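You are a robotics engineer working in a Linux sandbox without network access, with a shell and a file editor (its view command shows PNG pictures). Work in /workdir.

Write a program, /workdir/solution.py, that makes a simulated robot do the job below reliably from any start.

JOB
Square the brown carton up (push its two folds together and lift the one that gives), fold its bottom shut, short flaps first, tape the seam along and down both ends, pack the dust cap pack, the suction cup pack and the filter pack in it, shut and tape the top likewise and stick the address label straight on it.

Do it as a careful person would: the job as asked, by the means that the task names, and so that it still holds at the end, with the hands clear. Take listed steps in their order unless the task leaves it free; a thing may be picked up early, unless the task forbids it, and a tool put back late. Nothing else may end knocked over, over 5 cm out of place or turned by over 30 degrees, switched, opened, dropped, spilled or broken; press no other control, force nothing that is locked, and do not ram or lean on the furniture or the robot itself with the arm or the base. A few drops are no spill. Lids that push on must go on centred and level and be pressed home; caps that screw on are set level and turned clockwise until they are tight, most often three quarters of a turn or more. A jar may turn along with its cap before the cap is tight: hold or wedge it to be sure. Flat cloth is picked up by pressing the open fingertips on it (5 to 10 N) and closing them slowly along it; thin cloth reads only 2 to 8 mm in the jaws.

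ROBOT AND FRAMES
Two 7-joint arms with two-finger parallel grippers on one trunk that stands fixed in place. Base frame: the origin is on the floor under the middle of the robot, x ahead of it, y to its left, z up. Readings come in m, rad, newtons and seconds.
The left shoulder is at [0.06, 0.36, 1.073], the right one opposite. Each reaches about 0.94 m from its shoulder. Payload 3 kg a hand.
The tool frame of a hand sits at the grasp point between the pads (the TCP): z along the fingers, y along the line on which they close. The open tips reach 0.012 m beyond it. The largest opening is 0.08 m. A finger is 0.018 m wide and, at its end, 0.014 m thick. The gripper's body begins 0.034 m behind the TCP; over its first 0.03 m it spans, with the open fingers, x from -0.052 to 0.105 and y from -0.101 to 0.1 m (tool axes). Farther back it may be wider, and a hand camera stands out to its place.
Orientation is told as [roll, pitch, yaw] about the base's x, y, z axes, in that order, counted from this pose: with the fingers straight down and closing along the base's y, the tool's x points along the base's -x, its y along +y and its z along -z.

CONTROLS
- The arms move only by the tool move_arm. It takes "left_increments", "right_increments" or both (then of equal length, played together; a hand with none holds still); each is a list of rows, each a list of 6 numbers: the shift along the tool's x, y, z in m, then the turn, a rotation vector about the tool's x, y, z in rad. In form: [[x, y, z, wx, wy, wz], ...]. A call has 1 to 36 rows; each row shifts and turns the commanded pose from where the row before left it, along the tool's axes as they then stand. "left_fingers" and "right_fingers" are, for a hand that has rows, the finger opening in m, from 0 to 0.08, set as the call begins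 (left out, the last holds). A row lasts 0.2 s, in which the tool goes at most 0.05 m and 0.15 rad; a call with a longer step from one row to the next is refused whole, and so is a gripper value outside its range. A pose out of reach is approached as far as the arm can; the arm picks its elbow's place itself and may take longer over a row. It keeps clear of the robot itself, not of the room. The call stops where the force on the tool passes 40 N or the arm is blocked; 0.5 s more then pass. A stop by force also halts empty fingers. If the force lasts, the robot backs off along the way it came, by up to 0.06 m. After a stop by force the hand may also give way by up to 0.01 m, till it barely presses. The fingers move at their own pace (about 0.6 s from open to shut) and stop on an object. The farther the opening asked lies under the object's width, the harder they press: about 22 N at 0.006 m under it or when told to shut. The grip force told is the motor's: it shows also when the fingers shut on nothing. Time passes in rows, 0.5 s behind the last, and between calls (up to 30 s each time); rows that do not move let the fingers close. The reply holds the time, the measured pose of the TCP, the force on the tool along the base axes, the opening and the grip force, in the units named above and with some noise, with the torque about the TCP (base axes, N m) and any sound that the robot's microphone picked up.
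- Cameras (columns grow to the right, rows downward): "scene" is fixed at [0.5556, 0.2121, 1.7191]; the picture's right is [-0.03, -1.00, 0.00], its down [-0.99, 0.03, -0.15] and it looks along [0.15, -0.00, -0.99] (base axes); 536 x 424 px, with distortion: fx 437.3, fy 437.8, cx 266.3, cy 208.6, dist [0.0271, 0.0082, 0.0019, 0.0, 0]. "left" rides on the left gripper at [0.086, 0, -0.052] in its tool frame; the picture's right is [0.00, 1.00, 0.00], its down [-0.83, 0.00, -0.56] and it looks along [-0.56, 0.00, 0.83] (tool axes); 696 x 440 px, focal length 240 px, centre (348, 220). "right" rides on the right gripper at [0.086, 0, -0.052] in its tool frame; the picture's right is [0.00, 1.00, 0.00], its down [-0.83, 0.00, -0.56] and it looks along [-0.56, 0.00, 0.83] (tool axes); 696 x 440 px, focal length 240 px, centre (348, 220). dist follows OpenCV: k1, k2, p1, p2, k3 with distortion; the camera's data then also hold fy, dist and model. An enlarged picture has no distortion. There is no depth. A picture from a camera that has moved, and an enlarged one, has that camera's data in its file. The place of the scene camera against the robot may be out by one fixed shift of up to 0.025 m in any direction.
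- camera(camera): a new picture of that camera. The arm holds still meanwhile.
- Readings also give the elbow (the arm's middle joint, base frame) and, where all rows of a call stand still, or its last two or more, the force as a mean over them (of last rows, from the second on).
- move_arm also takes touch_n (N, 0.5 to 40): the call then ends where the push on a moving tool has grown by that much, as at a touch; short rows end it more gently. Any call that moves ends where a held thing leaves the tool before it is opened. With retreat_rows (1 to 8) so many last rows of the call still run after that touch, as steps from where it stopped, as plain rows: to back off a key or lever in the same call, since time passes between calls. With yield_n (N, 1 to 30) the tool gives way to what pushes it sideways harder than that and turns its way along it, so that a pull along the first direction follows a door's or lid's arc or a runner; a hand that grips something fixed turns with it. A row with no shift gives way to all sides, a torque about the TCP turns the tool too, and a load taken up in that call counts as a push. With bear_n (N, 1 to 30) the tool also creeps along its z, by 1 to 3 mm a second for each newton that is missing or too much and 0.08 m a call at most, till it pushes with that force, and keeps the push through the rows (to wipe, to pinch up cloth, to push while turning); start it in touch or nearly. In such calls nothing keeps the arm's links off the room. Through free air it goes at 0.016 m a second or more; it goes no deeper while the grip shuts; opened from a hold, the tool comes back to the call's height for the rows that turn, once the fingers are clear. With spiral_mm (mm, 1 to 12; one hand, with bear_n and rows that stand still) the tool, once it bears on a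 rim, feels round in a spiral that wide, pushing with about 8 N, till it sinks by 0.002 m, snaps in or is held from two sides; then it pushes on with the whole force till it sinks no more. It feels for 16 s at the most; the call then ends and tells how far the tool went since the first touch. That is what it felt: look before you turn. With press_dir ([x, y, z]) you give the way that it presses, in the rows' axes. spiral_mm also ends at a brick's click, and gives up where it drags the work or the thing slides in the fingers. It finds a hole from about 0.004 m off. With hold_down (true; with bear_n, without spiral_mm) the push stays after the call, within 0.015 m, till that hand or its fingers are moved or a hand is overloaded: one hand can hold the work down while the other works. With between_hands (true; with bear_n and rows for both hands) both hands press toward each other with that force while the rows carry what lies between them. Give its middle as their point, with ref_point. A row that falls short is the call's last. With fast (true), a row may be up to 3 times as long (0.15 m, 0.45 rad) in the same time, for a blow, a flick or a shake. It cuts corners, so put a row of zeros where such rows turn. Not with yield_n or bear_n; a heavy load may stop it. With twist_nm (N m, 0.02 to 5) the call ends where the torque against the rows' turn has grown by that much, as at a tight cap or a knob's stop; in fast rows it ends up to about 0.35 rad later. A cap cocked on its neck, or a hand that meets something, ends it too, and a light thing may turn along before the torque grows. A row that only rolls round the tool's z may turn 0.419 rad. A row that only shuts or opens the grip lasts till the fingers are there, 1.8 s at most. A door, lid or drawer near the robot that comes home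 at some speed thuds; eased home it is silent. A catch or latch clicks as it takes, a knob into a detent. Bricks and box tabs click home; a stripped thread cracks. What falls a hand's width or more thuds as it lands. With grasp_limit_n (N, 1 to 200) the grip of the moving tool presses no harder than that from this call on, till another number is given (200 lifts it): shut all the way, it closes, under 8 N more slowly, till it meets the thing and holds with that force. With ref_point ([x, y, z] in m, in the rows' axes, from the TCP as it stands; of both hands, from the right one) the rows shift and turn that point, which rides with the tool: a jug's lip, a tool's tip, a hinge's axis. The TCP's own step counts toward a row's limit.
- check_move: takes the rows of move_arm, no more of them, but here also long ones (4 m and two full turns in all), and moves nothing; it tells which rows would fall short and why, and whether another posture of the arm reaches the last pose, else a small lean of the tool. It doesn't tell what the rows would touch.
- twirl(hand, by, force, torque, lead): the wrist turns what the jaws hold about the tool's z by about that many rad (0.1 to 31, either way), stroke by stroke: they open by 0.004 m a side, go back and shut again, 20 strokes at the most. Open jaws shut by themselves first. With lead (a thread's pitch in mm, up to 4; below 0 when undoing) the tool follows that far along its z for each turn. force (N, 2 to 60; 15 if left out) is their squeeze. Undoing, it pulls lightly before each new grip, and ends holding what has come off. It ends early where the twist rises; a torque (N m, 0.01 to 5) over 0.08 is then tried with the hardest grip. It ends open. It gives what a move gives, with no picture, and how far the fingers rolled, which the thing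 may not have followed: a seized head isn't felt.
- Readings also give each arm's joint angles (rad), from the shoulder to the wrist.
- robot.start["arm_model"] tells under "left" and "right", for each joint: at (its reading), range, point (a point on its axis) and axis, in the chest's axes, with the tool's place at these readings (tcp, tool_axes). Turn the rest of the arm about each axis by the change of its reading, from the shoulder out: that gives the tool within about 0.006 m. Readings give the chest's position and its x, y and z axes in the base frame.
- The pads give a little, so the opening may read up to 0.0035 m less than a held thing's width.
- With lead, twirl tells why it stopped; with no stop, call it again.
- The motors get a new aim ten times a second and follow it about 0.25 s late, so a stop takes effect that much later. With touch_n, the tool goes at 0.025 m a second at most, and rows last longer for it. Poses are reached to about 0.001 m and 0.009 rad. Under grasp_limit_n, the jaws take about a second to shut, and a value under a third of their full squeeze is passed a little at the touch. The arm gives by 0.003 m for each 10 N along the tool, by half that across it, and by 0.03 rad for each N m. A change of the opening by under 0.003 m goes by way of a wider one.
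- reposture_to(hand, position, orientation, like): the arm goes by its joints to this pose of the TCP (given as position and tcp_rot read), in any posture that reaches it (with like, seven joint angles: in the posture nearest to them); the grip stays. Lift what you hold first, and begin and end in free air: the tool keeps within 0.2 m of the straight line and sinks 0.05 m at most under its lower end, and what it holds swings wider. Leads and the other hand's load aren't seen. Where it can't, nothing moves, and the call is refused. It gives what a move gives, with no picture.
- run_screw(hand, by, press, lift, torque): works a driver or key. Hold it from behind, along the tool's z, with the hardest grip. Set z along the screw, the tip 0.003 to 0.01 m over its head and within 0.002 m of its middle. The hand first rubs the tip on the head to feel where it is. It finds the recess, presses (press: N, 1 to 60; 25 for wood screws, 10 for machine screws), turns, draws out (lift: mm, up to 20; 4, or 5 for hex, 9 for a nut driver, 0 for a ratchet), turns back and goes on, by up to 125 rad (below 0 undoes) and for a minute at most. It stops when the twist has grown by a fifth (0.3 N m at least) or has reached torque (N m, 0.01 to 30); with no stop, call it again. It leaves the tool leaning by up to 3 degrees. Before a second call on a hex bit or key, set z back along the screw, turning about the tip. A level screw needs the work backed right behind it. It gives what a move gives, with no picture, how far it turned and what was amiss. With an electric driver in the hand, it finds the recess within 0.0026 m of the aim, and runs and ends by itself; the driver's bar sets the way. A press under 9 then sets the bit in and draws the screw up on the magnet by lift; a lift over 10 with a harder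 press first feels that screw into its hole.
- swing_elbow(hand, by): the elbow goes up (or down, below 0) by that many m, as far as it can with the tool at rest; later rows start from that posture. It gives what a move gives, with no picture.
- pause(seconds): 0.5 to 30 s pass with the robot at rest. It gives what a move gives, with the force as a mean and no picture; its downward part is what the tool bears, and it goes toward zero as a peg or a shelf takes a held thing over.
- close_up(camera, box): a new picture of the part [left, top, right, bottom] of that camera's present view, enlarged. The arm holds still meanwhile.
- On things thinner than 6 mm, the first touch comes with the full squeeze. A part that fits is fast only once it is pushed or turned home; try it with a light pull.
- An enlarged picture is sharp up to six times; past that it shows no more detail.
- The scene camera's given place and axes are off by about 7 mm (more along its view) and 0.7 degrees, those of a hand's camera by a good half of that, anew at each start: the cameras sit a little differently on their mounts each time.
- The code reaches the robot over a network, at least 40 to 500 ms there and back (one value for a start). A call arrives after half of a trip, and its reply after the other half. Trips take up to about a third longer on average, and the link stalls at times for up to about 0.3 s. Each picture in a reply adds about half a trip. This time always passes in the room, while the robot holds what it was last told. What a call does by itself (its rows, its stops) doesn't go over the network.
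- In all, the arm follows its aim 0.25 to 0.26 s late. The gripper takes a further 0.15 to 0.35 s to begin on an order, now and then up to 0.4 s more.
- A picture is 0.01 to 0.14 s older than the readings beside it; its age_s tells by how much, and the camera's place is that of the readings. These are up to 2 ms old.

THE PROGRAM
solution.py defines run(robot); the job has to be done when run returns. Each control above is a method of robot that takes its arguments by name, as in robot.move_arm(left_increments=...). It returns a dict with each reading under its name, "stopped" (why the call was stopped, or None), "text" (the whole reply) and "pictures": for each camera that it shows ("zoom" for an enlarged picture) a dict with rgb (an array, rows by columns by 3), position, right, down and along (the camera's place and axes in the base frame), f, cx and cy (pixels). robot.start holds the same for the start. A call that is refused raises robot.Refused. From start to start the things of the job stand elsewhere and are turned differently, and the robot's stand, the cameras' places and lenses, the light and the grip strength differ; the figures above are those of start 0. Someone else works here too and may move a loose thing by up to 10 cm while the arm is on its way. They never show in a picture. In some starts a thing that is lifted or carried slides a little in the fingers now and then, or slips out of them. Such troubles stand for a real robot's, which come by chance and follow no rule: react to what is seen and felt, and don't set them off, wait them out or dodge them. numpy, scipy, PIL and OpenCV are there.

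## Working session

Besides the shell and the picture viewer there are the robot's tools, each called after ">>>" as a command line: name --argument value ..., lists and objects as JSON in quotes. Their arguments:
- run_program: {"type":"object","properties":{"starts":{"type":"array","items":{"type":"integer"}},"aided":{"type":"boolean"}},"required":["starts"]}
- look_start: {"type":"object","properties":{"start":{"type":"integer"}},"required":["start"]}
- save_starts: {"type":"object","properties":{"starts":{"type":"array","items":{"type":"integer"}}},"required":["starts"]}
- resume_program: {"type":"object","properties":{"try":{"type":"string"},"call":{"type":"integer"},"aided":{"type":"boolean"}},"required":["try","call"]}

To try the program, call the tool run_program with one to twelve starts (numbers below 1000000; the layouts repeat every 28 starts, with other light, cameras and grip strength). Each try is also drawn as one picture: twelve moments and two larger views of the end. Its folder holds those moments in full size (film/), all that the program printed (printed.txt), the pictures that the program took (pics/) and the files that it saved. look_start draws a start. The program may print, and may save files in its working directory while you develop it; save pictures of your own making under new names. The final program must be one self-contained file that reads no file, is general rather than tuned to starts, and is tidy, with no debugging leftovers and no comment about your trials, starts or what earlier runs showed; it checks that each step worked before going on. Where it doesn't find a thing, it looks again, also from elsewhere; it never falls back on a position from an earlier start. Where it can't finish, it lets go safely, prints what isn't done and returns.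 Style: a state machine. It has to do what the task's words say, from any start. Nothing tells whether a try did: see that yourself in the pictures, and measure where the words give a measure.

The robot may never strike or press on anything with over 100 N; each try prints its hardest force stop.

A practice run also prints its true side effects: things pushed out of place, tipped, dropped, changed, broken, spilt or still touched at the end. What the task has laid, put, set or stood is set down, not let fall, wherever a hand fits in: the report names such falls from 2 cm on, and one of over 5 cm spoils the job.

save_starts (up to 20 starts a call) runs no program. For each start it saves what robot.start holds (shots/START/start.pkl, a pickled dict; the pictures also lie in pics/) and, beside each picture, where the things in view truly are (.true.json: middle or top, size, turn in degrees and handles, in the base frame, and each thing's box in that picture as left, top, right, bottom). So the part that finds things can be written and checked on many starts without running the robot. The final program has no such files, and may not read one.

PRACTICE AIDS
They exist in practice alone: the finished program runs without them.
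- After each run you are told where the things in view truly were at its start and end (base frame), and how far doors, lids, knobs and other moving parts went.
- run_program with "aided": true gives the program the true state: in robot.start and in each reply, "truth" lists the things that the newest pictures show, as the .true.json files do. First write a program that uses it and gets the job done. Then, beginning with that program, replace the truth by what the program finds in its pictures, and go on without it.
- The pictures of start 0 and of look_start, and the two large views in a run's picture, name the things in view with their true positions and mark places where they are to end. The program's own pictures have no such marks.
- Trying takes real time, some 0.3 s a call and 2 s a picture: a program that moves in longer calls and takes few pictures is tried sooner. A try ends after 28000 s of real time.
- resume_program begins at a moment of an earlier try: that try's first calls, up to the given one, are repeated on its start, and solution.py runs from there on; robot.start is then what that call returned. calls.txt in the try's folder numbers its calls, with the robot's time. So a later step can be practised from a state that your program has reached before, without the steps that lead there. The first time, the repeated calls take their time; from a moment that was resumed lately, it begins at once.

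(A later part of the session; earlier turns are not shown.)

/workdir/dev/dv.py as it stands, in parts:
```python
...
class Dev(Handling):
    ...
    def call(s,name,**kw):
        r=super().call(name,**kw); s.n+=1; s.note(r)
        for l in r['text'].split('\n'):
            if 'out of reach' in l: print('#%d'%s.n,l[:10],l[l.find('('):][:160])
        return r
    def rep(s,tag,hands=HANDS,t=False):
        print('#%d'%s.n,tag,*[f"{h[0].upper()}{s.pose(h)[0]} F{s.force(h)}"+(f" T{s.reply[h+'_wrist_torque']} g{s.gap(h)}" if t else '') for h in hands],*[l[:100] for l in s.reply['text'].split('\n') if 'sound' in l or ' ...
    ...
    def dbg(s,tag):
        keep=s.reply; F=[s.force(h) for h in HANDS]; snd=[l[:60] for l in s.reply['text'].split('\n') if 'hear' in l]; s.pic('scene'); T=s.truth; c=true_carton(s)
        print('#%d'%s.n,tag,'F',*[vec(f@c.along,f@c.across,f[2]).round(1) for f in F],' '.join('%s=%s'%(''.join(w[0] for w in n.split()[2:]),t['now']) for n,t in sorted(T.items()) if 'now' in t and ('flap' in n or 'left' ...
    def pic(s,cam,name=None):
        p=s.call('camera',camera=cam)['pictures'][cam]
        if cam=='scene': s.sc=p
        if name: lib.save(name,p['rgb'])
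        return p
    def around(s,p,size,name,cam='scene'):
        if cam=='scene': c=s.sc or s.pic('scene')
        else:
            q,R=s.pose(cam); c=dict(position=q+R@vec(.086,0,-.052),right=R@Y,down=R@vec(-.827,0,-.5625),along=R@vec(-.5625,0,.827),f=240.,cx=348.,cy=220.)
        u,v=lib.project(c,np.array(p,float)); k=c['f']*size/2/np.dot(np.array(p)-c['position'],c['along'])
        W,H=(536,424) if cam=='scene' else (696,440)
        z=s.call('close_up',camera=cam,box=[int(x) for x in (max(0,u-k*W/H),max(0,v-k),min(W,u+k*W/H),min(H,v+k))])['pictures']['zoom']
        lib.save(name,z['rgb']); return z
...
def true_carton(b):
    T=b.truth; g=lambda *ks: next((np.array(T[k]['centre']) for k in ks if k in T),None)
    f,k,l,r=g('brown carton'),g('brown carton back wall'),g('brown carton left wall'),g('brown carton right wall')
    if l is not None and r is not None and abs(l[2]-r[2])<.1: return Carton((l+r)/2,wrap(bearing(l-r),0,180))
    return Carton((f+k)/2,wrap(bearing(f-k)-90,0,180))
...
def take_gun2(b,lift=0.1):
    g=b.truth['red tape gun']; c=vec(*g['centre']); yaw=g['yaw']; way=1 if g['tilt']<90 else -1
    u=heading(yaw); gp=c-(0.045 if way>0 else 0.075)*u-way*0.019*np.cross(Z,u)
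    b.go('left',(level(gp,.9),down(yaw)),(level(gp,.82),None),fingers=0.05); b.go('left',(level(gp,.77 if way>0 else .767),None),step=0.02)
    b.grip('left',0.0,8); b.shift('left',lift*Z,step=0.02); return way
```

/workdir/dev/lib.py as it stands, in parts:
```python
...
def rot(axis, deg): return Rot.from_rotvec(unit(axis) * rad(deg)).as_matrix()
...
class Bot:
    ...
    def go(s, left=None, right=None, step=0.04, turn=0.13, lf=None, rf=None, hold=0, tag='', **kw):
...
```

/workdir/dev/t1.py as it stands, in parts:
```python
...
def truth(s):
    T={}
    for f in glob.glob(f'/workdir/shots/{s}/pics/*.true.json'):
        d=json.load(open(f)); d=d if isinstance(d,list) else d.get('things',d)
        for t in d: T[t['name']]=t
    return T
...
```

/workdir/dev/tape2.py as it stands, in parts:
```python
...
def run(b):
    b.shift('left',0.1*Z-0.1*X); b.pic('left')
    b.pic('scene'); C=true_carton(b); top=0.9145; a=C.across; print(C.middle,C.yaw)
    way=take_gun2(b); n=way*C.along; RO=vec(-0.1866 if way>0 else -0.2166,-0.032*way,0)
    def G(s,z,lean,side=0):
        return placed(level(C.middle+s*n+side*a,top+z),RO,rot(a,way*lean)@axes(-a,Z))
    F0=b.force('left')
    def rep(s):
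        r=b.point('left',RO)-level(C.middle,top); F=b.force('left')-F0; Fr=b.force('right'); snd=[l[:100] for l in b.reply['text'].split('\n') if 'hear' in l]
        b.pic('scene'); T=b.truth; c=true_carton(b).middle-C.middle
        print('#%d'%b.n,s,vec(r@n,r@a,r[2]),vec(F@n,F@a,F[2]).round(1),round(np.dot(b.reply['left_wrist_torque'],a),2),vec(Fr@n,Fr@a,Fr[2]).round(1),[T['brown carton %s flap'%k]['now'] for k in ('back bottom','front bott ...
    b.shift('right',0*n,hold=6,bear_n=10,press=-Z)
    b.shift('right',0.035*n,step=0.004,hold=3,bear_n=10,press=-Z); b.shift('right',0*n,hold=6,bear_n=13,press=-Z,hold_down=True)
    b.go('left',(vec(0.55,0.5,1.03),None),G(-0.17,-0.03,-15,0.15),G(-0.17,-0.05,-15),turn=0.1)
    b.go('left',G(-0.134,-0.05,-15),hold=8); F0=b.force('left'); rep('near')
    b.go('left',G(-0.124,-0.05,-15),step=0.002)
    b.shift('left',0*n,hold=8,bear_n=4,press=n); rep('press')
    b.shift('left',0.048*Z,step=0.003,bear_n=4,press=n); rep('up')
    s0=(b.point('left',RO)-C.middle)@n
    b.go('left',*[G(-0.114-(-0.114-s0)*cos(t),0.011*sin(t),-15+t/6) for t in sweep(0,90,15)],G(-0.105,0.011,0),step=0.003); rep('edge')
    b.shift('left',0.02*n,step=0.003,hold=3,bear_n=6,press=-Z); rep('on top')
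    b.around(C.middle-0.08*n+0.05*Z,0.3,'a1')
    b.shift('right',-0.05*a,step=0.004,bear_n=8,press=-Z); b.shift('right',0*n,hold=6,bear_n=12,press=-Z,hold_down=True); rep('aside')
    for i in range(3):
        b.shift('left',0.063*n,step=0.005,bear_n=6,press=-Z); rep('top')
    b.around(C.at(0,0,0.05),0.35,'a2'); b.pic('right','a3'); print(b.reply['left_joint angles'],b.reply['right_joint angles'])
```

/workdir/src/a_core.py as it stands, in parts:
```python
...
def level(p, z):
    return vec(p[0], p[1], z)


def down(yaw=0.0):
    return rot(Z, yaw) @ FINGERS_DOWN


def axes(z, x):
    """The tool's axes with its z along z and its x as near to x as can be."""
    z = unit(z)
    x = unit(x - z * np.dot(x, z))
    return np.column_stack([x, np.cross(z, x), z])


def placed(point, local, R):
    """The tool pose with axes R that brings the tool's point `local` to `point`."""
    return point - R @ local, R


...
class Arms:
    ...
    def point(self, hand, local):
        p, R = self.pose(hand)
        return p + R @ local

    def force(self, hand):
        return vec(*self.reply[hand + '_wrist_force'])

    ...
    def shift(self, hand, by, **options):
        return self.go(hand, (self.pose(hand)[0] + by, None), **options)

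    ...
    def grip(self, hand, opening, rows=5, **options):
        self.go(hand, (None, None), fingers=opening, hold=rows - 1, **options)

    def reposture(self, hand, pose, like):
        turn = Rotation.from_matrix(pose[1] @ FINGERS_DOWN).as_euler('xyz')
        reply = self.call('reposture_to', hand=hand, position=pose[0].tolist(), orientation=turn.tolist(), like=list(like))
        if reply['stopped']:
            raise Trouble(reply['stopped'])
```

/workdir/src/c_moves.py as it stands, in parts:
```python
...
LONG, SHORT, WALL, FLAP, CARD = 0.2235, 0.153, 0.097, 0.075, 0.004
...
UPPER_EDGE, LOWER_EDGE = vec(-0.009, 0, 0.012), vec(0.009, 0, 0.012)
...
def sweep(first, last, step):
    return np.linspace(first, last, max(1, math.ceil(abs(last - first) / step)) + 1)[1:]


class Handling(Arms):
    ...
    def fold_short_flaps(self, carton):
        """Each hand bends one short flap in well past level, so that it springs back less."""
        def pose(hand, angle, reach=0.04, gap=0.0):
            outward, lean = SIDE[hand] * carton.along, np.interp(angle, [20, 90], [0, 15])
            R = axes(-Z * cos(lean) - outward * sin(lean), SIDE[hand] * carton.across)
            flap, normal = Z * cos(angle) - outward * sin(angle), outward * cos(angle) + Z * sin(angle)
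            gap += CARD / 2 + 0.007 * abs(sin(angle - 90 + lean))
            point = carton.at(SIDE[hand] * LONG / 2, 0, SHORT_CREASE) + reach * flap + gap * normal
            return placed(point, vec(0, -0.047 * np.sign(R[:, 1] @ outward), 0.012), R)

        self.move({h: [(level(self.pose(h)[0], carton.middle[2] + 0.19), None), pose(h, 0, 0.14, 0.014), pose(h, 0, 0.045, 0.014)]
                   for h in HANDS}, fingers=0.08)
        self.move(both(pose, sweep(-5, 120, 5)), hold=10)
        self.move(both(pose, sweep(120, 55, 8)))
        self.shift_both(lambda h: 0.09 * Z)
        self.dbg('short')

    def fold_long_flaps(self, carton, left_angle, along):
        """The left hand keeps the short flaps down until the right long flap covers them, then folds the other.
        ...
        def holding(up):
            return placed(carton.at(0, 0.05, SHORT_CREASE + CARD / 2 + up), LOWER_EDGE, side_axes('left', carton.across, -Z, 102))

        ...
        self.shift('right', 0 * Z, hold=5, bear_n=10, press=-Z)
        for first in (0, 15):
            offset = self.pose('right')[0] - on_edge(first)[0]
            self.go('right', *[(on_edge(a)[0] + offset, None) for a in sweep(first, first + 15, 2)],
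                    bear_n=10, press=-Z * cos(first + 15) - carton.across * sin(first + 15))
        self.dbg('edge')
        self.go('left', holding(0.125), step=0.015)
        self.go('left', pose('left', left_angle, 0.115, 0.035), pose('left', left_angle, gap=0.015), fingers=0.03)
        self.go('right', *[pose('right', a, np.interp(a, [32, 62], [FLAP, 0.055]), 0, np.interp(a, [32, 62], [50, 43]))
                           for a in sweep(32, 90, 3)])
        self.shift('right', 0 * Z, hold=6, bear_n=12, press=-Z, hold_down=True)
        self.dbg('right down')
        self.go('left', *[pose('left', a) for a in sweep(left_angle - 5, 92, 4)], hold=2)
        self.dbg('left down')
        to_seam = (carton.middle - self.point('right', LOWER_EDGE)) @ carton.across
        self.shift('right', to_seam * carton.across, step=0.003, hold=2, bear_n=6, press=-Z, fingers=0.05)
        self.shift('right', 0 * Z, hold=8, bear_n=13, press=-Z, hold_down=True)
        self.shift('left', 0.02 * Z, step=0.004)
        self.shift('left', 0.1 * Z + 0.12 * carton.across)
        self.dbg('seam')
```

>>> resume_program --try "031_start10" --call 62 --aided true

```text
start 10: the program crashed; ended at 231 s after 28 calls; force stops 0; side effects: spares carton back bottom is still touched; spares carton front bottom is still touched; picture: runs/043_start10/film.png
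truly, at the start (base frame, m): dust cap pack middle [0.645, 0.002, 0.76], turned -34.0 degrees; brown carton inside top [0.602, 0.356, 0.818], turned -89.0 degrees; suction cup pack middle [0.82, -0.082, 0.758], turned 80.0 degrees; filter pack middle [0.662, -0.128, 0.756], turned 153.0 degrees; address label middle [0.866, 0.04, 0.815], turned -85.0 degrees; brown carton left bottom flap middle [0.561, 0.391, 0.748], turned to 0.0 degrees (shut 90.0, open 0.0); brown carton left wall middle [0.644, 0.392, 0.748], turned to 2.0 degrees (shut 90.0, open 0.0); brown carton front bottom flap middle [0.558, 0.356, 0.742], turned to 0.0 degrees (shut 90.0, open 0.0); brown carton left top flap middle [0.726, 0.393, 0.748], turned to 0.0 degrees (shut 90.0, open 0.0); brown carton front top flap middle [0.73, 0.358, 0.742], turned to 0.0 degrees (shut 90.0, open 0.0); brown carton back bottom flap middle [0.56, 0.206, 0.751], turned to 0.0 degrees (shut 90.0, open 0.0); brown carton back wall middle [0.646, 0.207, 0.751], turned to 178.0 degrees (shut 90.0, open 0.0); brown carton right bottom flap middle [0.564, 0.171, 0.744], turned to -0.0 degrees (shut 90.0, open 0.0); brown carton right wall middle [0.647, 0.172, 0.744], turned to 2.0 degrees (shut 90.0, open 0.0); brown carton back top flap middle [0.732, 0.208, 0.751], turned to 0.0 degrees (shut 90.0, open 0.0); brown carton right top flap middle [0.729, 0.173, 0.744], turned to -0.0 degrees (shut 90.0, open 0.0)
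truly, at the end (base frame, m): brown carton middle [0.578, 0.238, 0.863], turned -148.0 degrees; dust cap pack middle [0.58, -0.169, 0.76], turned 90.0 degrees; suction cup pack middle [0.82, -0.082, 0.758], turned 80.0 degrees; filter pack middle [0.662, -0.128, 0.756], turned 153.0 degrees; address label middle [0.866, 0.04, 0.815], turned -85.0 degrees; brown carton left bottom flap middle [0.681, 0.213, 0.907], turned to 90.0 degrees (shut 90.0, open 0.0); brown carton back bottom flap middle [0.64, 0.14, 0.912], turned to 90.3 degrees (shut 90.0, open 0.0); brown carton front bottom flap middle [0.599, 0.206, 0.912], turned to 89.0 degrees (shut 90.0, open 0.0); brown carton left wall middle [0.714, 0.233, 0.863], turned to 89.7 degrees (shut 90.0, open 0.0); brown carton back wall middle [0.66, 0.108, 0.864], turned to 90.3 degrees (shut 90.0, open 0.0); brown carton right bottom flap middle [0.557, 0.134, 0.908], turned to 90.0 degrees (shut 90.0, open 0.0); brown carton left top flap middle [0.714, 0.232, 0.781], turned to 0.0 degrees (shut 90.0, open 0.0); brown carton back top flap middle [0.661, 0.106, 0.778], turned to -2.4 degrees (shut 90.0, open 0.0); brown carton right wall middle [0.525, 0.113, 0.863], turned to 89.7 degrees (shut 90.0, open 0.0); brown carton front top flap middle [0.583, 0.231, 0.777], turned to 11.7 degrees (shut 90.0, open 0.0); brown carton right top flap middle [0.526, 0.113, 0.781], turned to 1.1 degrees (shut 90.0, open 0.0)
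truly, parts that move: brown carton left bottom flap turns from 90 (shut) to 0 (open) degrees: 0 at the start, 0 to 119.4 on the way, 90 at the end; brown carton left wall turns from 90 (shut) to 0 (open) degrees: 2 at the start, 2 to 90.4 on the way, 89.7 at the end; brown carton front bottom flap turns from 90 (shut) to 0 (open) degrees: 0 at the start, 0 to 89.2 on the way, 89 at the end; brown carton left top flap turns from 90 (shut) to 0 (open) degrees: 0 at the start, 0 to 0 on the way, 0 at the end; brown carton front top flap turns from 90 (shut) to 0 (open) degrees: 0 at the start, 0 to 11.7 on the way, 11.7 at the end; brown carton back bottom flap turns from 90 (shut) to 0 (open) degrees: 0 at the start, 0 to 90.3 on the way, 90.3 at the end; brown carton back wall turns from 90 (shut) to 0 (open) degrees: 178 at the start, 89.6 to 178 on the way, 90.3 at the end; brown carton right bottom flap turns from 90 (shut) to 0 (open) degrees: -0 at the start, -0 to 109.3 on the way, 90 at the end
#6 short F [ 0.8 -1.2 -0.4] [0.4 0.  0.2] bbf=-0.0 btf=1.2 fbf=0.0 ftf=0.0 lbf=66.2 ltf=0.0 lw=90.1 rbf=60.6 rtf=1.1 [0.632 0.164 0.864] 32.2
#14 edge F [0.8 1.5 2.6] [-2.   0.4  8.6] bbf=33.0 btf=1.0 fbf=0.0 ftf=0.7 lbf=95.1 ltf=0.0 lw=89.8 rbf=94.0 rtf=1.1 [0.626 0.162 0.864] 33.1
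#19 right down F [ 0.7 -0.2  0.4] [-0.5  0.9 12.6] bbf=90.3 btf=4.3 fbf=0.0 ftf=0.6 lbf=90.0 ltf=0.0 lw=89.9 rbf=90.0 rtf=1.1 [0.628 0.16  0.864] 33.0
#21 left down F [3.4 1.9 4.9] [-0.5 -2.1 11.7] bbf=90.3 btf=6.6 fbf=86.9 ftf=0.4 lbf=90.0 ltf=0.0 lw=89.9 rbf=90.0 rtf=1.1 [0.63  0.158 0.864] 32.8
#26 seam F [ 0.6 -0.5 -1.3] [-0.5 -2.4 13.1] bbf=90.3 btf=-2.5 fbf=89.1 ftf=11.6 lbf=90.0 ltf=0.0 lw=89.7 rbf=90.0 rtf=1.1 [0.619 0.173 0.863] 32.2
[0.213, 1.028, 0.653, 1.229, 0.335, 0.684, -1.445]
Traceback (most recent call last):
  File "/workdir/dev/dv.py", line 40, in run
    try: f(b)
         ~^^^
  File "solution.py", line 8, in run
    b.go('left',(vec(.6,.6,.97),down(0))); b.pic('left'); print(take_gun2(b,0.02)); b.call('pause',seconds=4); b.rep('gun',t=True)
                                                                ~~~~~~~~~^^^^^^^^
  File "/workdir/dev/dv.py", line 59, in take_gun2
    g=b.truth['red tape gun']; c=vec(*g['centre']); yaw=g['yaw']; way=1 if g['tilt']<90 else -1
      ~~~~~~~^^^^^^^^^^^^^^^^
KeyError: 'red tape gun'
```

```bash
cd /workdir; python3 - <<'E'
s=open('src/c_moves.py').read()
s=s.replace("SHORT_CREASE + CARD / 2 + up), LOWER_EDGE,","SHORT_CREASE + CARD / 2 + up), UPPER_EDGE,")
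s=s.replace("sweep(-5, 120, 5)), hold=10)","sweep(-5, 124, 5)))\n        self.call('pause', seconds=6)").replace("sweep(120, 55, 8)","sweep(124, 55, 8)")
s=s.replace("""        self.dbg('left down')
""","""        self.shift('left', 0 * Z, hold=6, bear_n=15, press=-Z, hold_down=True)
        self.dbg('left down')
""")
s=s.replace("np.interp(a, [32, 62], [FLAP, 0.055])","np.interp(a, [32, 62], [FLAP, 0.06])")
s=s.replace("hold=2, bear_n=6, press=-Z, fingers=0.05)","hold=2, bear_n=5, press=-Z, fingers=0.05)")
open('src/c_moves.py','w').write(s)
E
cat > solution.py <<'E'
import sys; sys.path.insert(0,'/workdir/dev')
from dv import *
@dev
def run(b):
    b.pic('scene'); C=true_carton(b)
    b.fold_short_flaps(C); b.fold_long_flaps(true_carton(b),0,0.05)
    b.truth['red tape gun']=dict(centre=[0.723,0.649,0.769],yaw=-2,tilt=0)
    b.go('left',(vec(.6,.6,.97),down(0))); print(take_gun2(b,0.02)); b.call('pause',seconds=4); b.rep('gun',t=True)
E
```

```text
(no output)
```

>>> resume_program --try "031_start10" --call 62 --aided true

```text
start 10: the program ran to its end; ended at 250 s after 34 calls; force stops 0; side effects: spares carton back bottom is still touched; spares carton front bottom is still touched; tape gun is still touched; picture: runs/044_start10/film.png
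truly, at the start (base frame, m): dust cap pack middle [0.645, 0.002, 0.76], turned -34.0 degrees; brown carton inside top [0.602, 0.356, 0.818], turned -89.0 degrees; suction cup pack middle [0.82, -0.082, 0.758], turned 80.0 degrees; filter pack middle [0.662, -0.128, 0.756], turned 153.0 degrees; address label middle [0.866, 0.04, 0.815], turned -85.0 degrees; brown carton left bottom flap middle [0.561, 0.391, 0.748], turned to 0.0 degrees (shut 90.0, open 0.0); brown carton left wall middle [0.644, 0.392, 0.748], turned to 2.0 degrees (shut 90.0, open 0.0); brown carton front bottom flap middle [0.558, 0.356, 0.742], turned to 0.0 degrees (shut 90.0, open 0.0); brown carton left top flap middle [0.726, 0.393, 0.748], turned to 0.0 degrees (shut 90.0, open 0.0); brown carton front top flap middle [0.73, 0.358, 0.742], turned to 0.0 degrees (shut 90.0, open 0.0); brown carton back bottom flap middle [0.56, 0.206, 0.751], turned to 0.0 degrees (shut 90.0, open 0.0); brown carton back wall middle [0.646, 0.207, 0.751], turned to 178.0 degrees (shut 90.0, open 0.0); brown carton right bottom flap middle [0.564, 0.171, 0.744], turned to -0.0 degrees (shut 90.0, open 0.0); brown carton right wall middle [0.647, 0.172, 0.744], turned to 2.0 degrees (shut 90.0, open 0.0); brown carton back top flap middle [0.732, 0.208, 0.751], turned to 0.0 degrees (shut 90.0, open 0.0); brown carton right top flap middle [0.729, 0.173, 0.744], turned to -0.0 degrees (shut 90.0, open 0.0)
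truly, at the end (base frame, m): brown carton middle [0.587, 0.234, 0.864], turned -147.0 degrees; dust cap pack middle [0.58, -0.169, 0.76], turned 90.0 degrees; suction cup pack middle [0.82, -0.082, 0.758], turned 80.0 degrees; filter pack middle [0.662, -0.128, 0.756], turned 153.0 degrees; address label middle [0.866, 0.04, 0.815], turned -85.0 degrees; brown carton left bottom flap middle [0.69, 0.209, 0.908], turned to 90.0 degrees (shut 90.0, open 0.0); brown carton back bottom flap middle [0.649, 0.136, 0.912], turned to 90.3 degrees (shut 90.0, open 0.0); brown carton front bottom flap middle [0.607, 0.202, 0.912], turned to 90.3 degrees (shut 90.0, open 0.0); red tape gun middle [0.722, 0.649, 0.769], turned -2.0 degrees; brown carton left wall middle [0.722, 0.23, 0.864], turned to 89.5 degrees (shut 90.0, open 0.0); brown carton back wall middle [0.669, 0.104, 0.864], turned to 90.5 degrees (shut 90.0, open 0.0); brown carton right bottom flap middle [0.566, 0.129, 0.908], turned to 90.0 degrees (shut 90.0, open 0.0); brown carton left top flap middle [0.722, 0.229, 0.781], turned to 0.0 degrees (shut 90.0, open 0.0); brown carton right wall middle [0.534, 0.108, 0.864], turned to 89.5 degrees (shut 90.0, open 0.0); brown carton front top flap middle [0.589, 0.23, 0.778], turned to 6.2 degrees (shut 90.0, open 0.0); brown carton right top flap middle [0.535, 0.108, 0.781], turned to 1.0 degrees (shut 90.0, open 0.0)
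truly, parts that move: brown carton left bottom flap turns from 90 (shut) to 0 (open) degrees: 0 at the start, 0 to 123.5 on the way, 90 at the end; brown carton left wall turns from 90 (shut) to 0 (open) degrees: 2 at the start, 2 to 90 on the way, 89.5 at the end; brown carton front bottom flap turns from 90 (shut) to 0 (open) degrees: 0 at the start, 0 to 90.3 on the way, 90.3 at the end; brown carton left top flap turns from 90 (shut) to 0 (open) degrees: 0 at the start, 0 to 0 on the way, 0 at the end; brown carton front top flap turns from 90 (shut) to 0 (open) degrees: 0 at the start, 0 to 6.3 on the way, 6.2 at the end; brown carton back bottom flap turns from 90 (shut) to 0 (open) degrees: 0 at the start, 0 to 90.3 on the way, 90.3 at the end; brown carton back wall turns from 90 (shut) to 0 (open) degrees: 178 at the start, 90 to 178 on the way, 90.5 at the end; brown carton right bottom flap turns from 90 (shut) to 0 (open) degrees: -0 at the start, -0 to 114.3 on the way, 90 at the end
#7 short F [ 0.5 -0.3 -0.6] [0.1 0.  0.1] bbf=-0.0 btf=1.2 fbf=0.0 ftf=0.3 lbf=73.1 ltf=0.0 lw=89.7 rbf=67.3 rtf=1.1 [0.632 0.164 0.864] 32.6
#15 edge F [ 0.6 -0.2  2.2] [-0.5  0.5 10.1] bbf=33.4 btf=1.1 fbf=0.0 ftf=0.7 lbf=92.5 ltf=0.0 lw=89.6 rbf=91.7 rtf=1.1 [0.63  0.164 0.864] 33.0
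#20 right down F [-0.1 -0.   0. ] [-3.6  0.1 11. ] bbf=90.3 btf=3.4 fbf=0.0 ftf=0.7 lbf=90.0 ltf=0.0 lw=89.7 rbf=90.0 rtf=1.1 [0.63  0.165 0.864] 33.0
#23 left down F [-0.4  2.  14.9] [ 1.5 -2.6 12.6] bbf=90.3 btf=7.0 fbf=90.3 ftf=0.1 lbf=90.0 ltf=0.0 lw=89.6 rbf=90.0 rtf=1.1 [0.633 0.162 0.864] 32.8
#28 seam F [-0.5  0.8 -0.5] [-2.9 -1.8 12.9] bbf=90.3 btf=0.5 fbf=90.3 ftf=6.3 lbf=90.0 ltf=0.0 lw=89.6 rbf=90.0 rtf=1.1 [0.628 0.168 0.864] 32.8
1
#34 gun L[0.6796 0.6332 0.7893] F[2.1 0.6 1.7] T[0.05, 0.22, -0.05] g0.0216 R[0.672  0.1894 0.928 ] F[-1.6 -2.3 13.1] T[0.02, 0.13, 0.01] g0.05
calls 34
```

```bash
cd /workdir; cat > dev/tape3.py <<'E'
import sys; sys.path.insert(0,'/workdir/dev')
from dv import *
@dev
def run(b):
    b.pic('scene'); C=true_carton(b); top=0.9145; a=C.across; print(C.middle,C.yaw)
    b.grip('left',0.05); b.truth['red tape gun']=dict(centre=[0.722,0.649,0.769],yaw=-2,tilt=0)
    way=take_gun2(b); n=way*C.along; RO=ROLLER
    def G(s,z,lean,side=0):
        return placed(level(C.middle+s*n+side*a,top+z),RO,rot(a,way*lean)@axes(-a,Z))
    F0=b.force('left')
    def rep(s):
        r=b.point('left',RO)-level(C.middle,top); F=b.force('left')-F0; Fr=b.force('right'); snd=[l[:100] for l in b.reply['text'].split('\n') if 'hear' in l]
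        b.pic('scene'); T=b.truth; c=true_carton(b).middle-C.middle
        print('#%d'%b.n,s,vec(r@n,r@a,r[2]),vec(F@n,F@a,F[2]).round(1),round(np.dot(b.reply['left_wrist_torque'],a),2),vec(Fr@n,Fr@a,Fr[2]).round(1),[T['brown carton %s flap'%k]['now'] for k in ('back bottom','front bottom')],vec(c@n,c@a),*snd)
    b.go('left',(vec(0.55,0.55,1.03),None)); 
    b.reposture('left',G(-0.17,0.0,-15,0.2),[-0.8,0.5,1.1,2.5,2.2,0.8,-0.3]); print(b.reply['left_joint angles'])
    b.go('left',G(-0.17,-0.05,-15),turn=0.1); print(b.reply['left_joint angles'])
    b.go('left',G(-0.134,-0.05,-15),hold=8); F0=b.force('left'); rep('near')
    b.go('left',G(-0.124,-0.05,-15),step=0.002)
    b.shift('left',0*n,hold=8,bear_n=4,press=n); rep('press')
    b.shift('left',0.048*Z,step=0.003,bear_n=4,press=n); rep('up')
    s0=(b.point('left',RO)-C.middle)@n
    b.go('left',*[G(-0.114-(-0.114-s0)*cos(t),0.011*sin(t),-15+t/6) for t in sweep(0,90,15)],G(-0.105,0.011,0),step=0.003); rep('edge')
    b.shift('left',0.025*n,step=0.003,hold=3,bear_n=6,press=-Z); rep('on top')
    b.around(C.middle-0.08*n+0.05*Z,0.3,'a1')
    b.shift('right',0.006*Z,step=0.002); b.shift('right',-0.068*a,step=0.01); b.shift('right',-0.004*Z,hold=8,bear_n=12,press=-Z,hold_down=True); rep('aside')
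    for i in range(3):
        b.shift('left',0.061*n,step=0.005,bear_n=6,press=-Z); rep('top')
    b.around(C.at(0,0,0.05),0.35,'a2'); b.pic('right','a3'); print(b.reply['left_joint angles'],b.reply['right_joint angles'])
E
cp dev/tape3.py solution.py
```

```text
(no output)
```

>>> resume_program --try "044_start10" --call 96 --aided true

```text
start 10: the program ran to its end; ended at 262 s after 9 calls; force stops 0; side effects: spares carton back bottom is still touched; spares carton front bottom is still touched; tape gun is still touched; picture: runs/045_start10/film.png
truly, at the start (base frame, m): dust cap pack middle [0.645, 0.002, 0.76], turned -34.0 degrees; brown carton inside top [0.602, 0.356, 0.818], turned -89.0 degrees; suction cup pack middle [0.82, -0.082, 0.758], turned 80.0 degrees; filter pack middle [0.662, -0.128, 0.756], turned 153.0 degrees; address label middle [0.866, 0.04, 0.815], turned -85.0 degrees; brown carton left bottom flap middle [0.561, 0.391, 0.748], turned to 0.0 degrees (shut 90.0, open 0.0); brown carton left wall middle [0.644, 0.392, 0.748], turned to 2.0 degrees (shut 90.0, open 0.0); brown carton front bottom flap middle [0.558, 0.356, 0.742], turned to 0.0 degrees (shut 90.0, open 0.0); brown carton left top flap middle [0.726, 0.393, 0.748], turned to 0.0 degrees (shut 90.0, open 0.0); brown carton front top flap middle [0.73, 0.358, 0.742], turned to 0.0 degrees (shut 90.0, open 0.0); brown carton back bottom flap middle [0.56, 0.206, 0.751], turned to 0.0 degrees (shut 90.0, open 0.0); brown carton back wall middle [0.646, 0.207, 0.751], turned to 178.0 degrees (shut 90.0, open 0.0); brown carton right bottom flap middle [0.564, 0.171, 0.744], turned to -0.0 degrees (shut 90.0, open 0.0); brown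 carton right wall middle [0.647, 0.172, 0.744], turned to 2.0 degrees (shut 90.0, open 0.0); brown carton back top flap middle [0.732, 0.208, 0.751], turned to 0.0 degrees (shut 90.0, open 0.0); brown carton right top flap middle [0.729, 0.173, 0.744], turned to -0.0 degrees (shut 90.0, open 0.0)
truly, at the end (base frame, m): brown carton middle [0.586, 0.233, 0.864], turned -147.0 degrees; dust cap pack middle [0.58, -0.169, 0.76], turned 90.0 degrees; suction cup pack middle [0.82, -0.082, 0.758], turned 80.0 degrees; filter pack middle [0.662, -0.128, 0.756], turned 153.0 degrees; address label middle [0.866, 0.04, 0.815], turned -85.0 degrees; brown carton left bottom flap middle [0.69, 0.208, 0.908], turned to 90.0 degrees (shut 90.0, open 0.0); brown carton back bottom flap middle [0.65, 0.136, 0.912], turned to 90.3 degrees (shut 90.0, open 0.0); red tape gun middle [0.585, 0.566, 1.023], turned -2.0 degrees; brown carton front bottom flap middle [0.607, 0.201, 0.912], turned to 90.3 degrees (shut 90.0, open 0.0); brown carton left wall middle [0.722, 0.229, 0.864], turned to 90.3 degrees (shut 90.0, open 0.0); brown carton back wall middle [0.671, 0.104, 0.864], turned to 89.7 degrees (shut 90.0, open 0.0); brown carton right bottom flap middle [0.566, 0.129, 0.908], turned to 90.0 degrees (shut 90.0, open 0.0); brown carton left top flap middle [0.722, 0.229, 0.781], turned to 0.0 degrees (shut 90.0, open 0.0); brown carton right wall middle [0.535, 0.107, 0.864], turned to 90.3 degrees (shut 90.0, open 0.0); brown carton front top flap middle [0.588, 0.229, 0.778], turned to 5.6 degrees (shut 90.0, open 0.0); brown carton right top flap middle [0.535, 0.108, 0.781], turned to 1.0 degrees (shut 90.0, open 0.0)
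truly, parts that move: brown carton left bottom flap turns from 90 (shut) to 0 (open) degrees: 0 at the start, 0 to 123.5 on the way, 90 at the end; brown carton left wall turns from 90 (shut) to 0 (open) degrees: 2 at the start, 2 to 90.3 on the way, 90.3 at the end; brown carton front bottom flap turns from 90 (shut) to 0 (open) degrees: 0 at the start, 0 to 90.3 on the way, 90.3 at the end; brown carton left top flap turns from 90 (shut) to 0 (open) degrees: 0 at the start, 0 to 0 on the way, 0 at the end; brown carton front top flap turns from 90 (shut) to 0 (open) degrees: 0 at the start, -0.2 to 5.9 on the way, 5.6 at the end; brown carton back bottom flap turns from 90 (shut) to 0 (open) degrees: 0 at the start, 0 to 90.3 on the way, 90.3 at the end; brown carton back wall turns from 90 (shut) to 0 (open) degrees: 178 at the start, 89.7 to 178 on the way, 89.7 at the end; brown carton right bottom flap turns from 90 (shut) to 0 (open) degrees: -0 at the start, -0 to 114.3 on the way, 90 at the end
[0.6285 0.168  0.864 ] 33.120687218732
TROUBLE reposture_to was refused: it found no way there; nothing moved []
#7 at L[0.5484 0.5503 1.0239] F[ 0.2  0.4 -3.7] T[-0.03, 0.24, -0.03] g0.022 R[0.672  0.1893 0.928 ] F[-0.5 -1.  12. ] T[0.0, 0.09, 0.0] g0.0499
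#7  bbf=90.3 btf=-0.2 fbf=90.3 ftf=5.6 lbf=90.0 ltf=0.0 lw=90.3 rbf=90.0 b[0.586, 0.233, 0.864] b[0.671, 0.104, 0.864] l[0.722, 0.229, 0.864] r[0.535, 0.107, 0.864] -147.0 90
calls 8
```

```bash
cd /workdir; python3 - <<'E'
s=open('dev/tape3.py').read()
s=s.replace("""    b.grip('left',0.05); b.truth['red tape gun']=dict(centre=[0.722,0.649,0.769],yaw=-2,tilt=0)
    way=take_gun2(b);""","    way=1;")
s=s.replace("""    b.go('left',(vec(0.55,0.55,1.03),None)); 
    b.reposture('left',G(-0.17,0.0,-15,0.2),[-0.8,0.5,1.1,2.5,2.2,0.8,-0.3]); print(b.reply['left_joint angles'])
""","""    J=lambda: print(b.reply['left_joint angles'],b.reply['left_elbow'])
    J(); b.go('left',G(-0.12,-0.02,-30,0.25),turn=0.1); J(); b.call('swing_elbow',hand='left',by=0.3); J()
    b.go('left',G(-0.17,-0.03,-15,0.1),turn=0.1); J()
""")
open('dev/tape3.py','w').write(s)
E
cp dev/tape3.py solution.py
```

```text
(no output)
```

>>> resume_program --try "045_start10" --call 103 --aided true

```text
start 10: the program ran to its end; ended at 267 s after 3 calls; force stops 0; side effects: spares carton back bottom is still touched; spares carton front bottom is still touched; tape gun is still touched; picture: runs/046_start10/film.png
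truly, at the start (base frame, m): dust cap pack middle [0.645, 0.002, 0.76], turned -34.0 degrees; brown carton inside top [0.602, 0.356, 0.818], turned -89.0 degrees; suction cup pack middle [0.82, -0.082, 0.758], turned 80.0 degrees; filter pack middle [0.662, -0.128, 0.756], turned 153.0 degrees; address label middle [0.866, 0.04, 0.815], turned -85.0 degrees; brown carton left bottom flap middle [0.561, 0.391, 0.748], turned to 0.0 degrees (shut 90.0, open 0.0); brown carton left wall middle [0.644, 0.392, 0.748], turned to 2.0 degrees (shut 90.0, open 0.0); brown carton front bottom flap middle [0.558, 0.356, 0.742], turned to 0.0 degrees (shut 90.0, open 0.0); brown carton left top flap middle [0.726, 0.393, 0.748], turned to 0.0 degrees (shut 90.0, open 0.0); brown carton front top flap middle [0.73, 0.358, 0.742], turned to 0.0 degrees (shut 90.0, open 0.0); brown carton back bottom flap middle [0.56, 0.206, 0.751], turned to 0.0 degrees (shut 90.0, open 0.0); brown carton back wall middle [0.646, 0.207, 0.751], turned to 178.0 degrees (shut 90.0, open 0.0); brown carton right bottom flap middle [0.564, 0.171, 0.744], turned to -0.0 degrees (shut 90.0, open 0.0); brown carton right wall middle [0.647, 0.172, 0.744], turned to 2.0 degrees (shut 90.0, open 0.0); brown carton back top flap middle [0.732, 0.208, 0.751], turned to 0.0 degrees (shut 90.0, open 0.0); brown carton right top flap middle [0.729, 0.173, 0.744], turned to -0.0 degrees (shut 90.0, open 0.0)
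truly, at the end (base frame, m): brown carton middle [0.586, 0.232, 0.864], turned -147.0 degrees; dust cap pack middle [0.58, -0.169, 0.76], turned 90.0 degrees; suction cup pack middle [0.82, -0.082, 0.758], turned 80.0 degrees; filter pack middle [0.662, -0.128, 0.756], turned 153.0 degrees; address label middle [0.866, 0.04, 0.815], turned -85.0 degrees; brown carton left bottom flap middle [0.69, 0.208, 0.908], turned to 90.0 degrees (shut 90.0, open 0.0); brown carton back bottom flap middle [0.65, 0.136, 0.912], turned to 90.3 degrees (shut 90.0, open 0.0); red tape gun middle [0.385, 0.368, 1.007], turned 48.0 degrees; brown carton front bottom flap middle [0.607, 0.2, 0.912], turned to 90.3 degrees (shut 90.0, open 0.0); brown carton left wall middle [0.722, 0.229, 0.864], turned to 90.3 degrees (shut 90.0, open 0.0); brown carton back wall middle [0.671, 0.104, 0.864], turned to 89.7 degrees (shut 90.0, open 0.0); brown carton right bottom flap middle [0.566, 0.128, 0.908], turned to 90.0 degrees (shut 90.0, open 0.0); brown carton right wall middle [0.535, 0.107, 0.864], turned to 90.3 degrees (shut 90.0, open 0.0); brown carton right top flap middle [0.535, 0.108, 0.781], turned to 1.0 degrees (shut 90.0, open 0.0); label feeder middle [0.892, 0.042, 0.777], turned -85.0 degrees; carton leaflet middle [1.023, 0.372, 0.873], turned -84.0 degrees
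truly, parts that move: brown carton left bottom flap turns from 90 (shut) to 0 (open) degrees: 0 at the start, 0 to 90 on the way, 90 at the end; brown carton left wall turns from 90 (shut) to 0 (open) degrees: 2 at the start, 2 to 90.3 on the way, 90.3 at the end; brown carton front bottom flap turns from 90 (shut) to 0 (open) degrees: 0 at the start, 0 to 90.3 on the way, 90.3 at the end; brown carton left top flap turns from 90 (shut) to 0 (open) degrees: 0 at the start, 0 to 0 on the way, 0 at the end; brown carton front top flap turns from 90 (shut) to 0 (open) degrees: 0 at the start, 0 to 0 on the way, 0 at the end; brown carton back bottom flap turns from 90 (shut) to 0 (open) degrees: 0 at the start, 0 to 90.3 on the way, 90.3 at the end; brown carton back wall turns from 90 (shut) to 0 (open) degrees: 178 at the start, 89.7 to 178 on the way, 89.7 at the end; brown carton right bottom flap turns from 90 (shut) to 0 (open) degrees: -0 at the start, -0 to 90 on the way, 90 at the end
[0.6285 0.168  0.864 ] 33.120687218732
[-0.766, -0.016, 0.393, 2.215, 0.007, 0.942, -0.415] [0.1333, 0.385, 1.3893]
#2 left hand  (row 20: joint 4 at its end (1 is at the shoulder); short by 0.012 m and 0.07 rad)
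TROUBLE a pose was out of reach ['left hand out of reach, approached as far as the arm can: row 20 (row 20: joint 4 at its end (1 is at the shoulder); short by 0.012 m and 0.07 rad)']
#2 at L[0.3739 0.3424 1.0368] F[-0.9  0.1 -3.5] T[-0.16, 0.11, -0.01] g0.0219 R[0.6721 0.1894 0.928 ] F[-0.6 -1.8 13.6] T[0.03, 0.08, 0.03] g0.05
#2  bbf=90.3 fbf=90.3 lbf=90.0 lw=90.3 rbf=90.0 rtf=1.0 b[0.586, 0.232, 0.864] b[0.671, 0.104, 0.864] l[0.722, 0.229, 0.864] r[0.535, 0.107, 0.864] -147.0 90
calls 3
```

```bash
cd /workdir; python3 - <<'E'
s=open('dev/tape3.py').read()
s=s.replace("b.go('left',G(-0.12,-0.02,-30,0.25),turn=0.1); J(); b.call('swing_elbow',hand='left',by=0.3); J()","b.go('left',G(0.0,0.05,-10,0.16),turn=0.1); J(); b.call('swing_elbow',hand='left',by=0.3); J()")
s=s.replace("b.go('left',G(-0.17,-0.03,-15,0.1),turn=0.1); J()","b.go('left',G(-0.15,0.04,-15,0.0),turn=0.1); J()").replace("G(-0.17,-0.05,-15)","G(-0.15,-0.05,-15)")
open('dev/tape3.py','w').write(s)
E
cp dev/tape3.py solution.py
```

```text
(no output)
```

>>> resume_program --try "045_start10" --call 103 --aided true

```text
start 10: the program ran to its end; ended at 311 s after 29 calls; force stops 0; side effects: spares carton back bottom is still touched; spares carton front bottom is still touched; tape gun is still touched; picture: runs/047_start10/film.png
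truly, at the start (base frame, m): dust cap pack middle [0.645, 0.002, 0.76], turned -34.0 degrees; brown carton inside top [0.602, 0.356, 0.818], turned -89.0 degrees; suction cup pack middle [0.82, -0.082, 0.758], turned 80.0 degrees; filter pack middle [0.662, -0.128, 0.756], turned 153.0 degrees; address label middle [0.866, 0.04, 0.815], turned -85.0 degrees; brown carton left bottom flap middle [0.561, 0.391, 0.748], turned to 0.0 degrees (shut 90.0, open 0.0); brown carton left wall middle [0.644, 0.392, 0.748], turned to 2.0 degrees (shut 90.0, open 0.0); brown carton front bottom flap middle [0.558, 0.356, 0.742], turned to 0.0 degrees (shut 90.0, open 0.0); brown carton left top flap middle [0.726, 0.393, 0.748], turned to 0.0 degrees (shut 90.0, open 0.0); brown carton front top flap middle [0.73, 0.358, 0.742], turned to 0.0 degrees (shut 90.0, open 0.0); brown carton back bottom flap middle [0.56, 0.206, 0.751], turned to 0.0 degrees (shut 90.0, open 0.0); brown carton back wall middle [0.646, 0.207, 0.751], turned to 178.0 degrees (shut 90.0, open 0.0); brown carton right bottom flap middle [0.564, 0.171, 0.744], turned to -0.0 degrees (shut 90.0, open 0.0); brown carton right wall middle [0.647, 0.172, 0.744], turned to 2.0 degrees (shut 90.0, open 0.0); brown carton back top flap middle [0.732, 0.208, 0.751], turned to 0.0 degrees (shut 90.0, open 0.0); brown carton right top flap middle [0.729, 0.173, 0.744], turned to -0.0 degrees (shut 90.0, open 0.0)
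truly, at the end (base frame, m): brown carton middle [0.622, 0.18, 0.864], turned -147.0 degrees; filter pack middle [0.662, -0.128, 0.756], turned 153.0 degrees; address label middle [0.866, 0.04, 0.815], turned -85.0 degrees; brown carton left bottom flap middle [0.726, 0.155, 0.908], turned to 90.0 degrees (shut 90.0, open 0.0); brown carton back bottom flap middle [0.685, 0.083, 0.911], turned to 90.3 degrees (shut 90.0, open 0.0); red tape gun middle [0.645, 0.175, 1.067], turned -49.0 degrees; brown carton front bottom flap middle [0.642, 0.147, 0.912], turned to 90.3 degrees (shut 90.0, open 0.0); brown carton left wall middle [0.758, 0.176, 0.863], turned to 90.2 degrees (shut 90.0, open 0.0); brown carton back wall middle [0.705, 0.051, 0.863], turned to 89.8 degrees (shut 90.0, open 0.0); brown carton right bottom flap middle [0.602, 0.075, 0.908], turned to 90.0 degrees (shut 90.0, open 0.0); brown carton right wall middle [0.57, 0.055, 0.864], turned to 90.2 degrees (shut 90.0, open 0.0); brown carton right top flap middle [0.57, 0.055, 0.781], turned to 1.0 degrees (shut 90.0, open 0.0); label feeder middle [0.892, 0.042, 0.777], turned -85.0 degrees; carton leaflet middle [1.023, 0.372, 0.873], turned -84.0 degrees
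truly, parts that move: brown carton left bottom flap turns from 90 (shut) to 0 (open) degrees: 0 at the start, 0 to 90 on the way, 90 at the end; brown carton left wall turns from 90 (shut) to 0 (open) degrees: 2 at the start, 2 to 90.3 on the way, 90.2 at the end; brown carton front bottom flap turns from 90 (shut) to 0 (open) degrees: 0 at the start, 0 to 90.3 on the way, 90.3 at the end; brown carton left top flap turns from 90 (shut) to 0 (open) degrees: 0 at the start, 0 to 0 on the way, 0 at the end; brown carton front top flap turns from 90 (shut) to 0 (open) degrees: 0 at the start, 0 to 0 on the way, 0 at the end; brown carton back bottom flap turns from 90 (shut) to 0 (open) degrees: 0 at the start, 0 to 90.3 on the way, 90.3 at the end; brown carton back wall turns from 90 (shut) to 0 (open) degrees: 178 at the start, 89.7 to 178 on the way, 89.8 at the end; brown carton right bottom flap turns from 90 (shut) to 0 (open) degrees: -0 at the start, -0 to 90 on the way, 90 at the end
[0.6285 0.168  0.864 ] 33.120687218732
[-0.764, -0.014, 0.393, 2.217, 0.009, 0.937, -0.415] [0.1333, 0.385, 1.3893]
[-0.471, -0.531, 0.269, 2.786, 1.888, 1.401, 0.684] [-0.0118, 0.2995, 1.3886]
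#3 left hand  1
[-0.471, -0.529, 0.267, 2.787, 1.888, 1.403, 0.688] [-0.0118, 0.2995, 1.3886]
[-0.145, -0.611, 0.761, 2.765, 2.621, 0.99, 0.497] [-0.0638, 0.2865, 1.3668]
[-0.264, -0.344, 0.869, 2.81, 2.704, 1.164, 0.206]
#7 near [-0.1332 -0.0014 -0.0498] [0. 0. 0.] -0.07 [-1.5 -1.2 12.5] [90.3, 90.3] [0. 0.]
#10 press [-0.1235 -0.0006 -0.0514] [-3.1 -0.  -0.1] 0.59 [-0.9 -0.4 12.2] [90.3, 90.3] [0. 0.]
#12 up [-0.1188 -0.0004 -0.0015] [ 1.5  0.3 -0.2] -0.02 [ 0.5 -0.8 12.6] [90.3, 90.3] [0. 0.]
#14 edge [-0.115   0.0007  0.0105] [ 0.4  0.3 -1.4] -0.07 [-1.1 -1.  13.2] [90.3, 90.3] [0. 0.]
#15 left hand  (row 1: the arm would meet the robot's body; short by 0.003 m and 0.0 rad)
#16 on top [-0.115   0.0008  0.0105] [ 1.5  0.7 -1.6] -0.06 [-0.6 -2.6 12.7] [90.3, 90.3] [0. 0.]
#21 aside [-0.115   0.0008  0.0105] [ 1.3 -0.  -0.3] -0.08 [-1.2  2.1 12.4] [90.3, 90.3] [ 0.0002 -0.0628]
#23 top [-0.0537  0.0005  0.0023] [-0.2  0.2  6.3] -0.18 [-0.9  3.1 12.8] [90.3, 90.3] [ 0.0002 -0.0628]
#25 top [0.0067 0.0012 0.0024] [ 1.1 -0.3  4.1] -0.16 [-0.   3.1 11.1] [90.3, 90.3] [ 0.0002 -0.0628]
#27 top [0.0685 0.0005 0.0025] [0.2 0.6 7.1] -0.22 [ 1.6  1.  12.7] [90.3, 90.3] [ 0.001  -0.0634]
[-0.435, 0.091, 0.511, 2.265, 2.037, 1.094, 0.656] [0.141, 1.014, 0.628, 1.223, 0.37, 0.756, -1.51]
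calls 29
```

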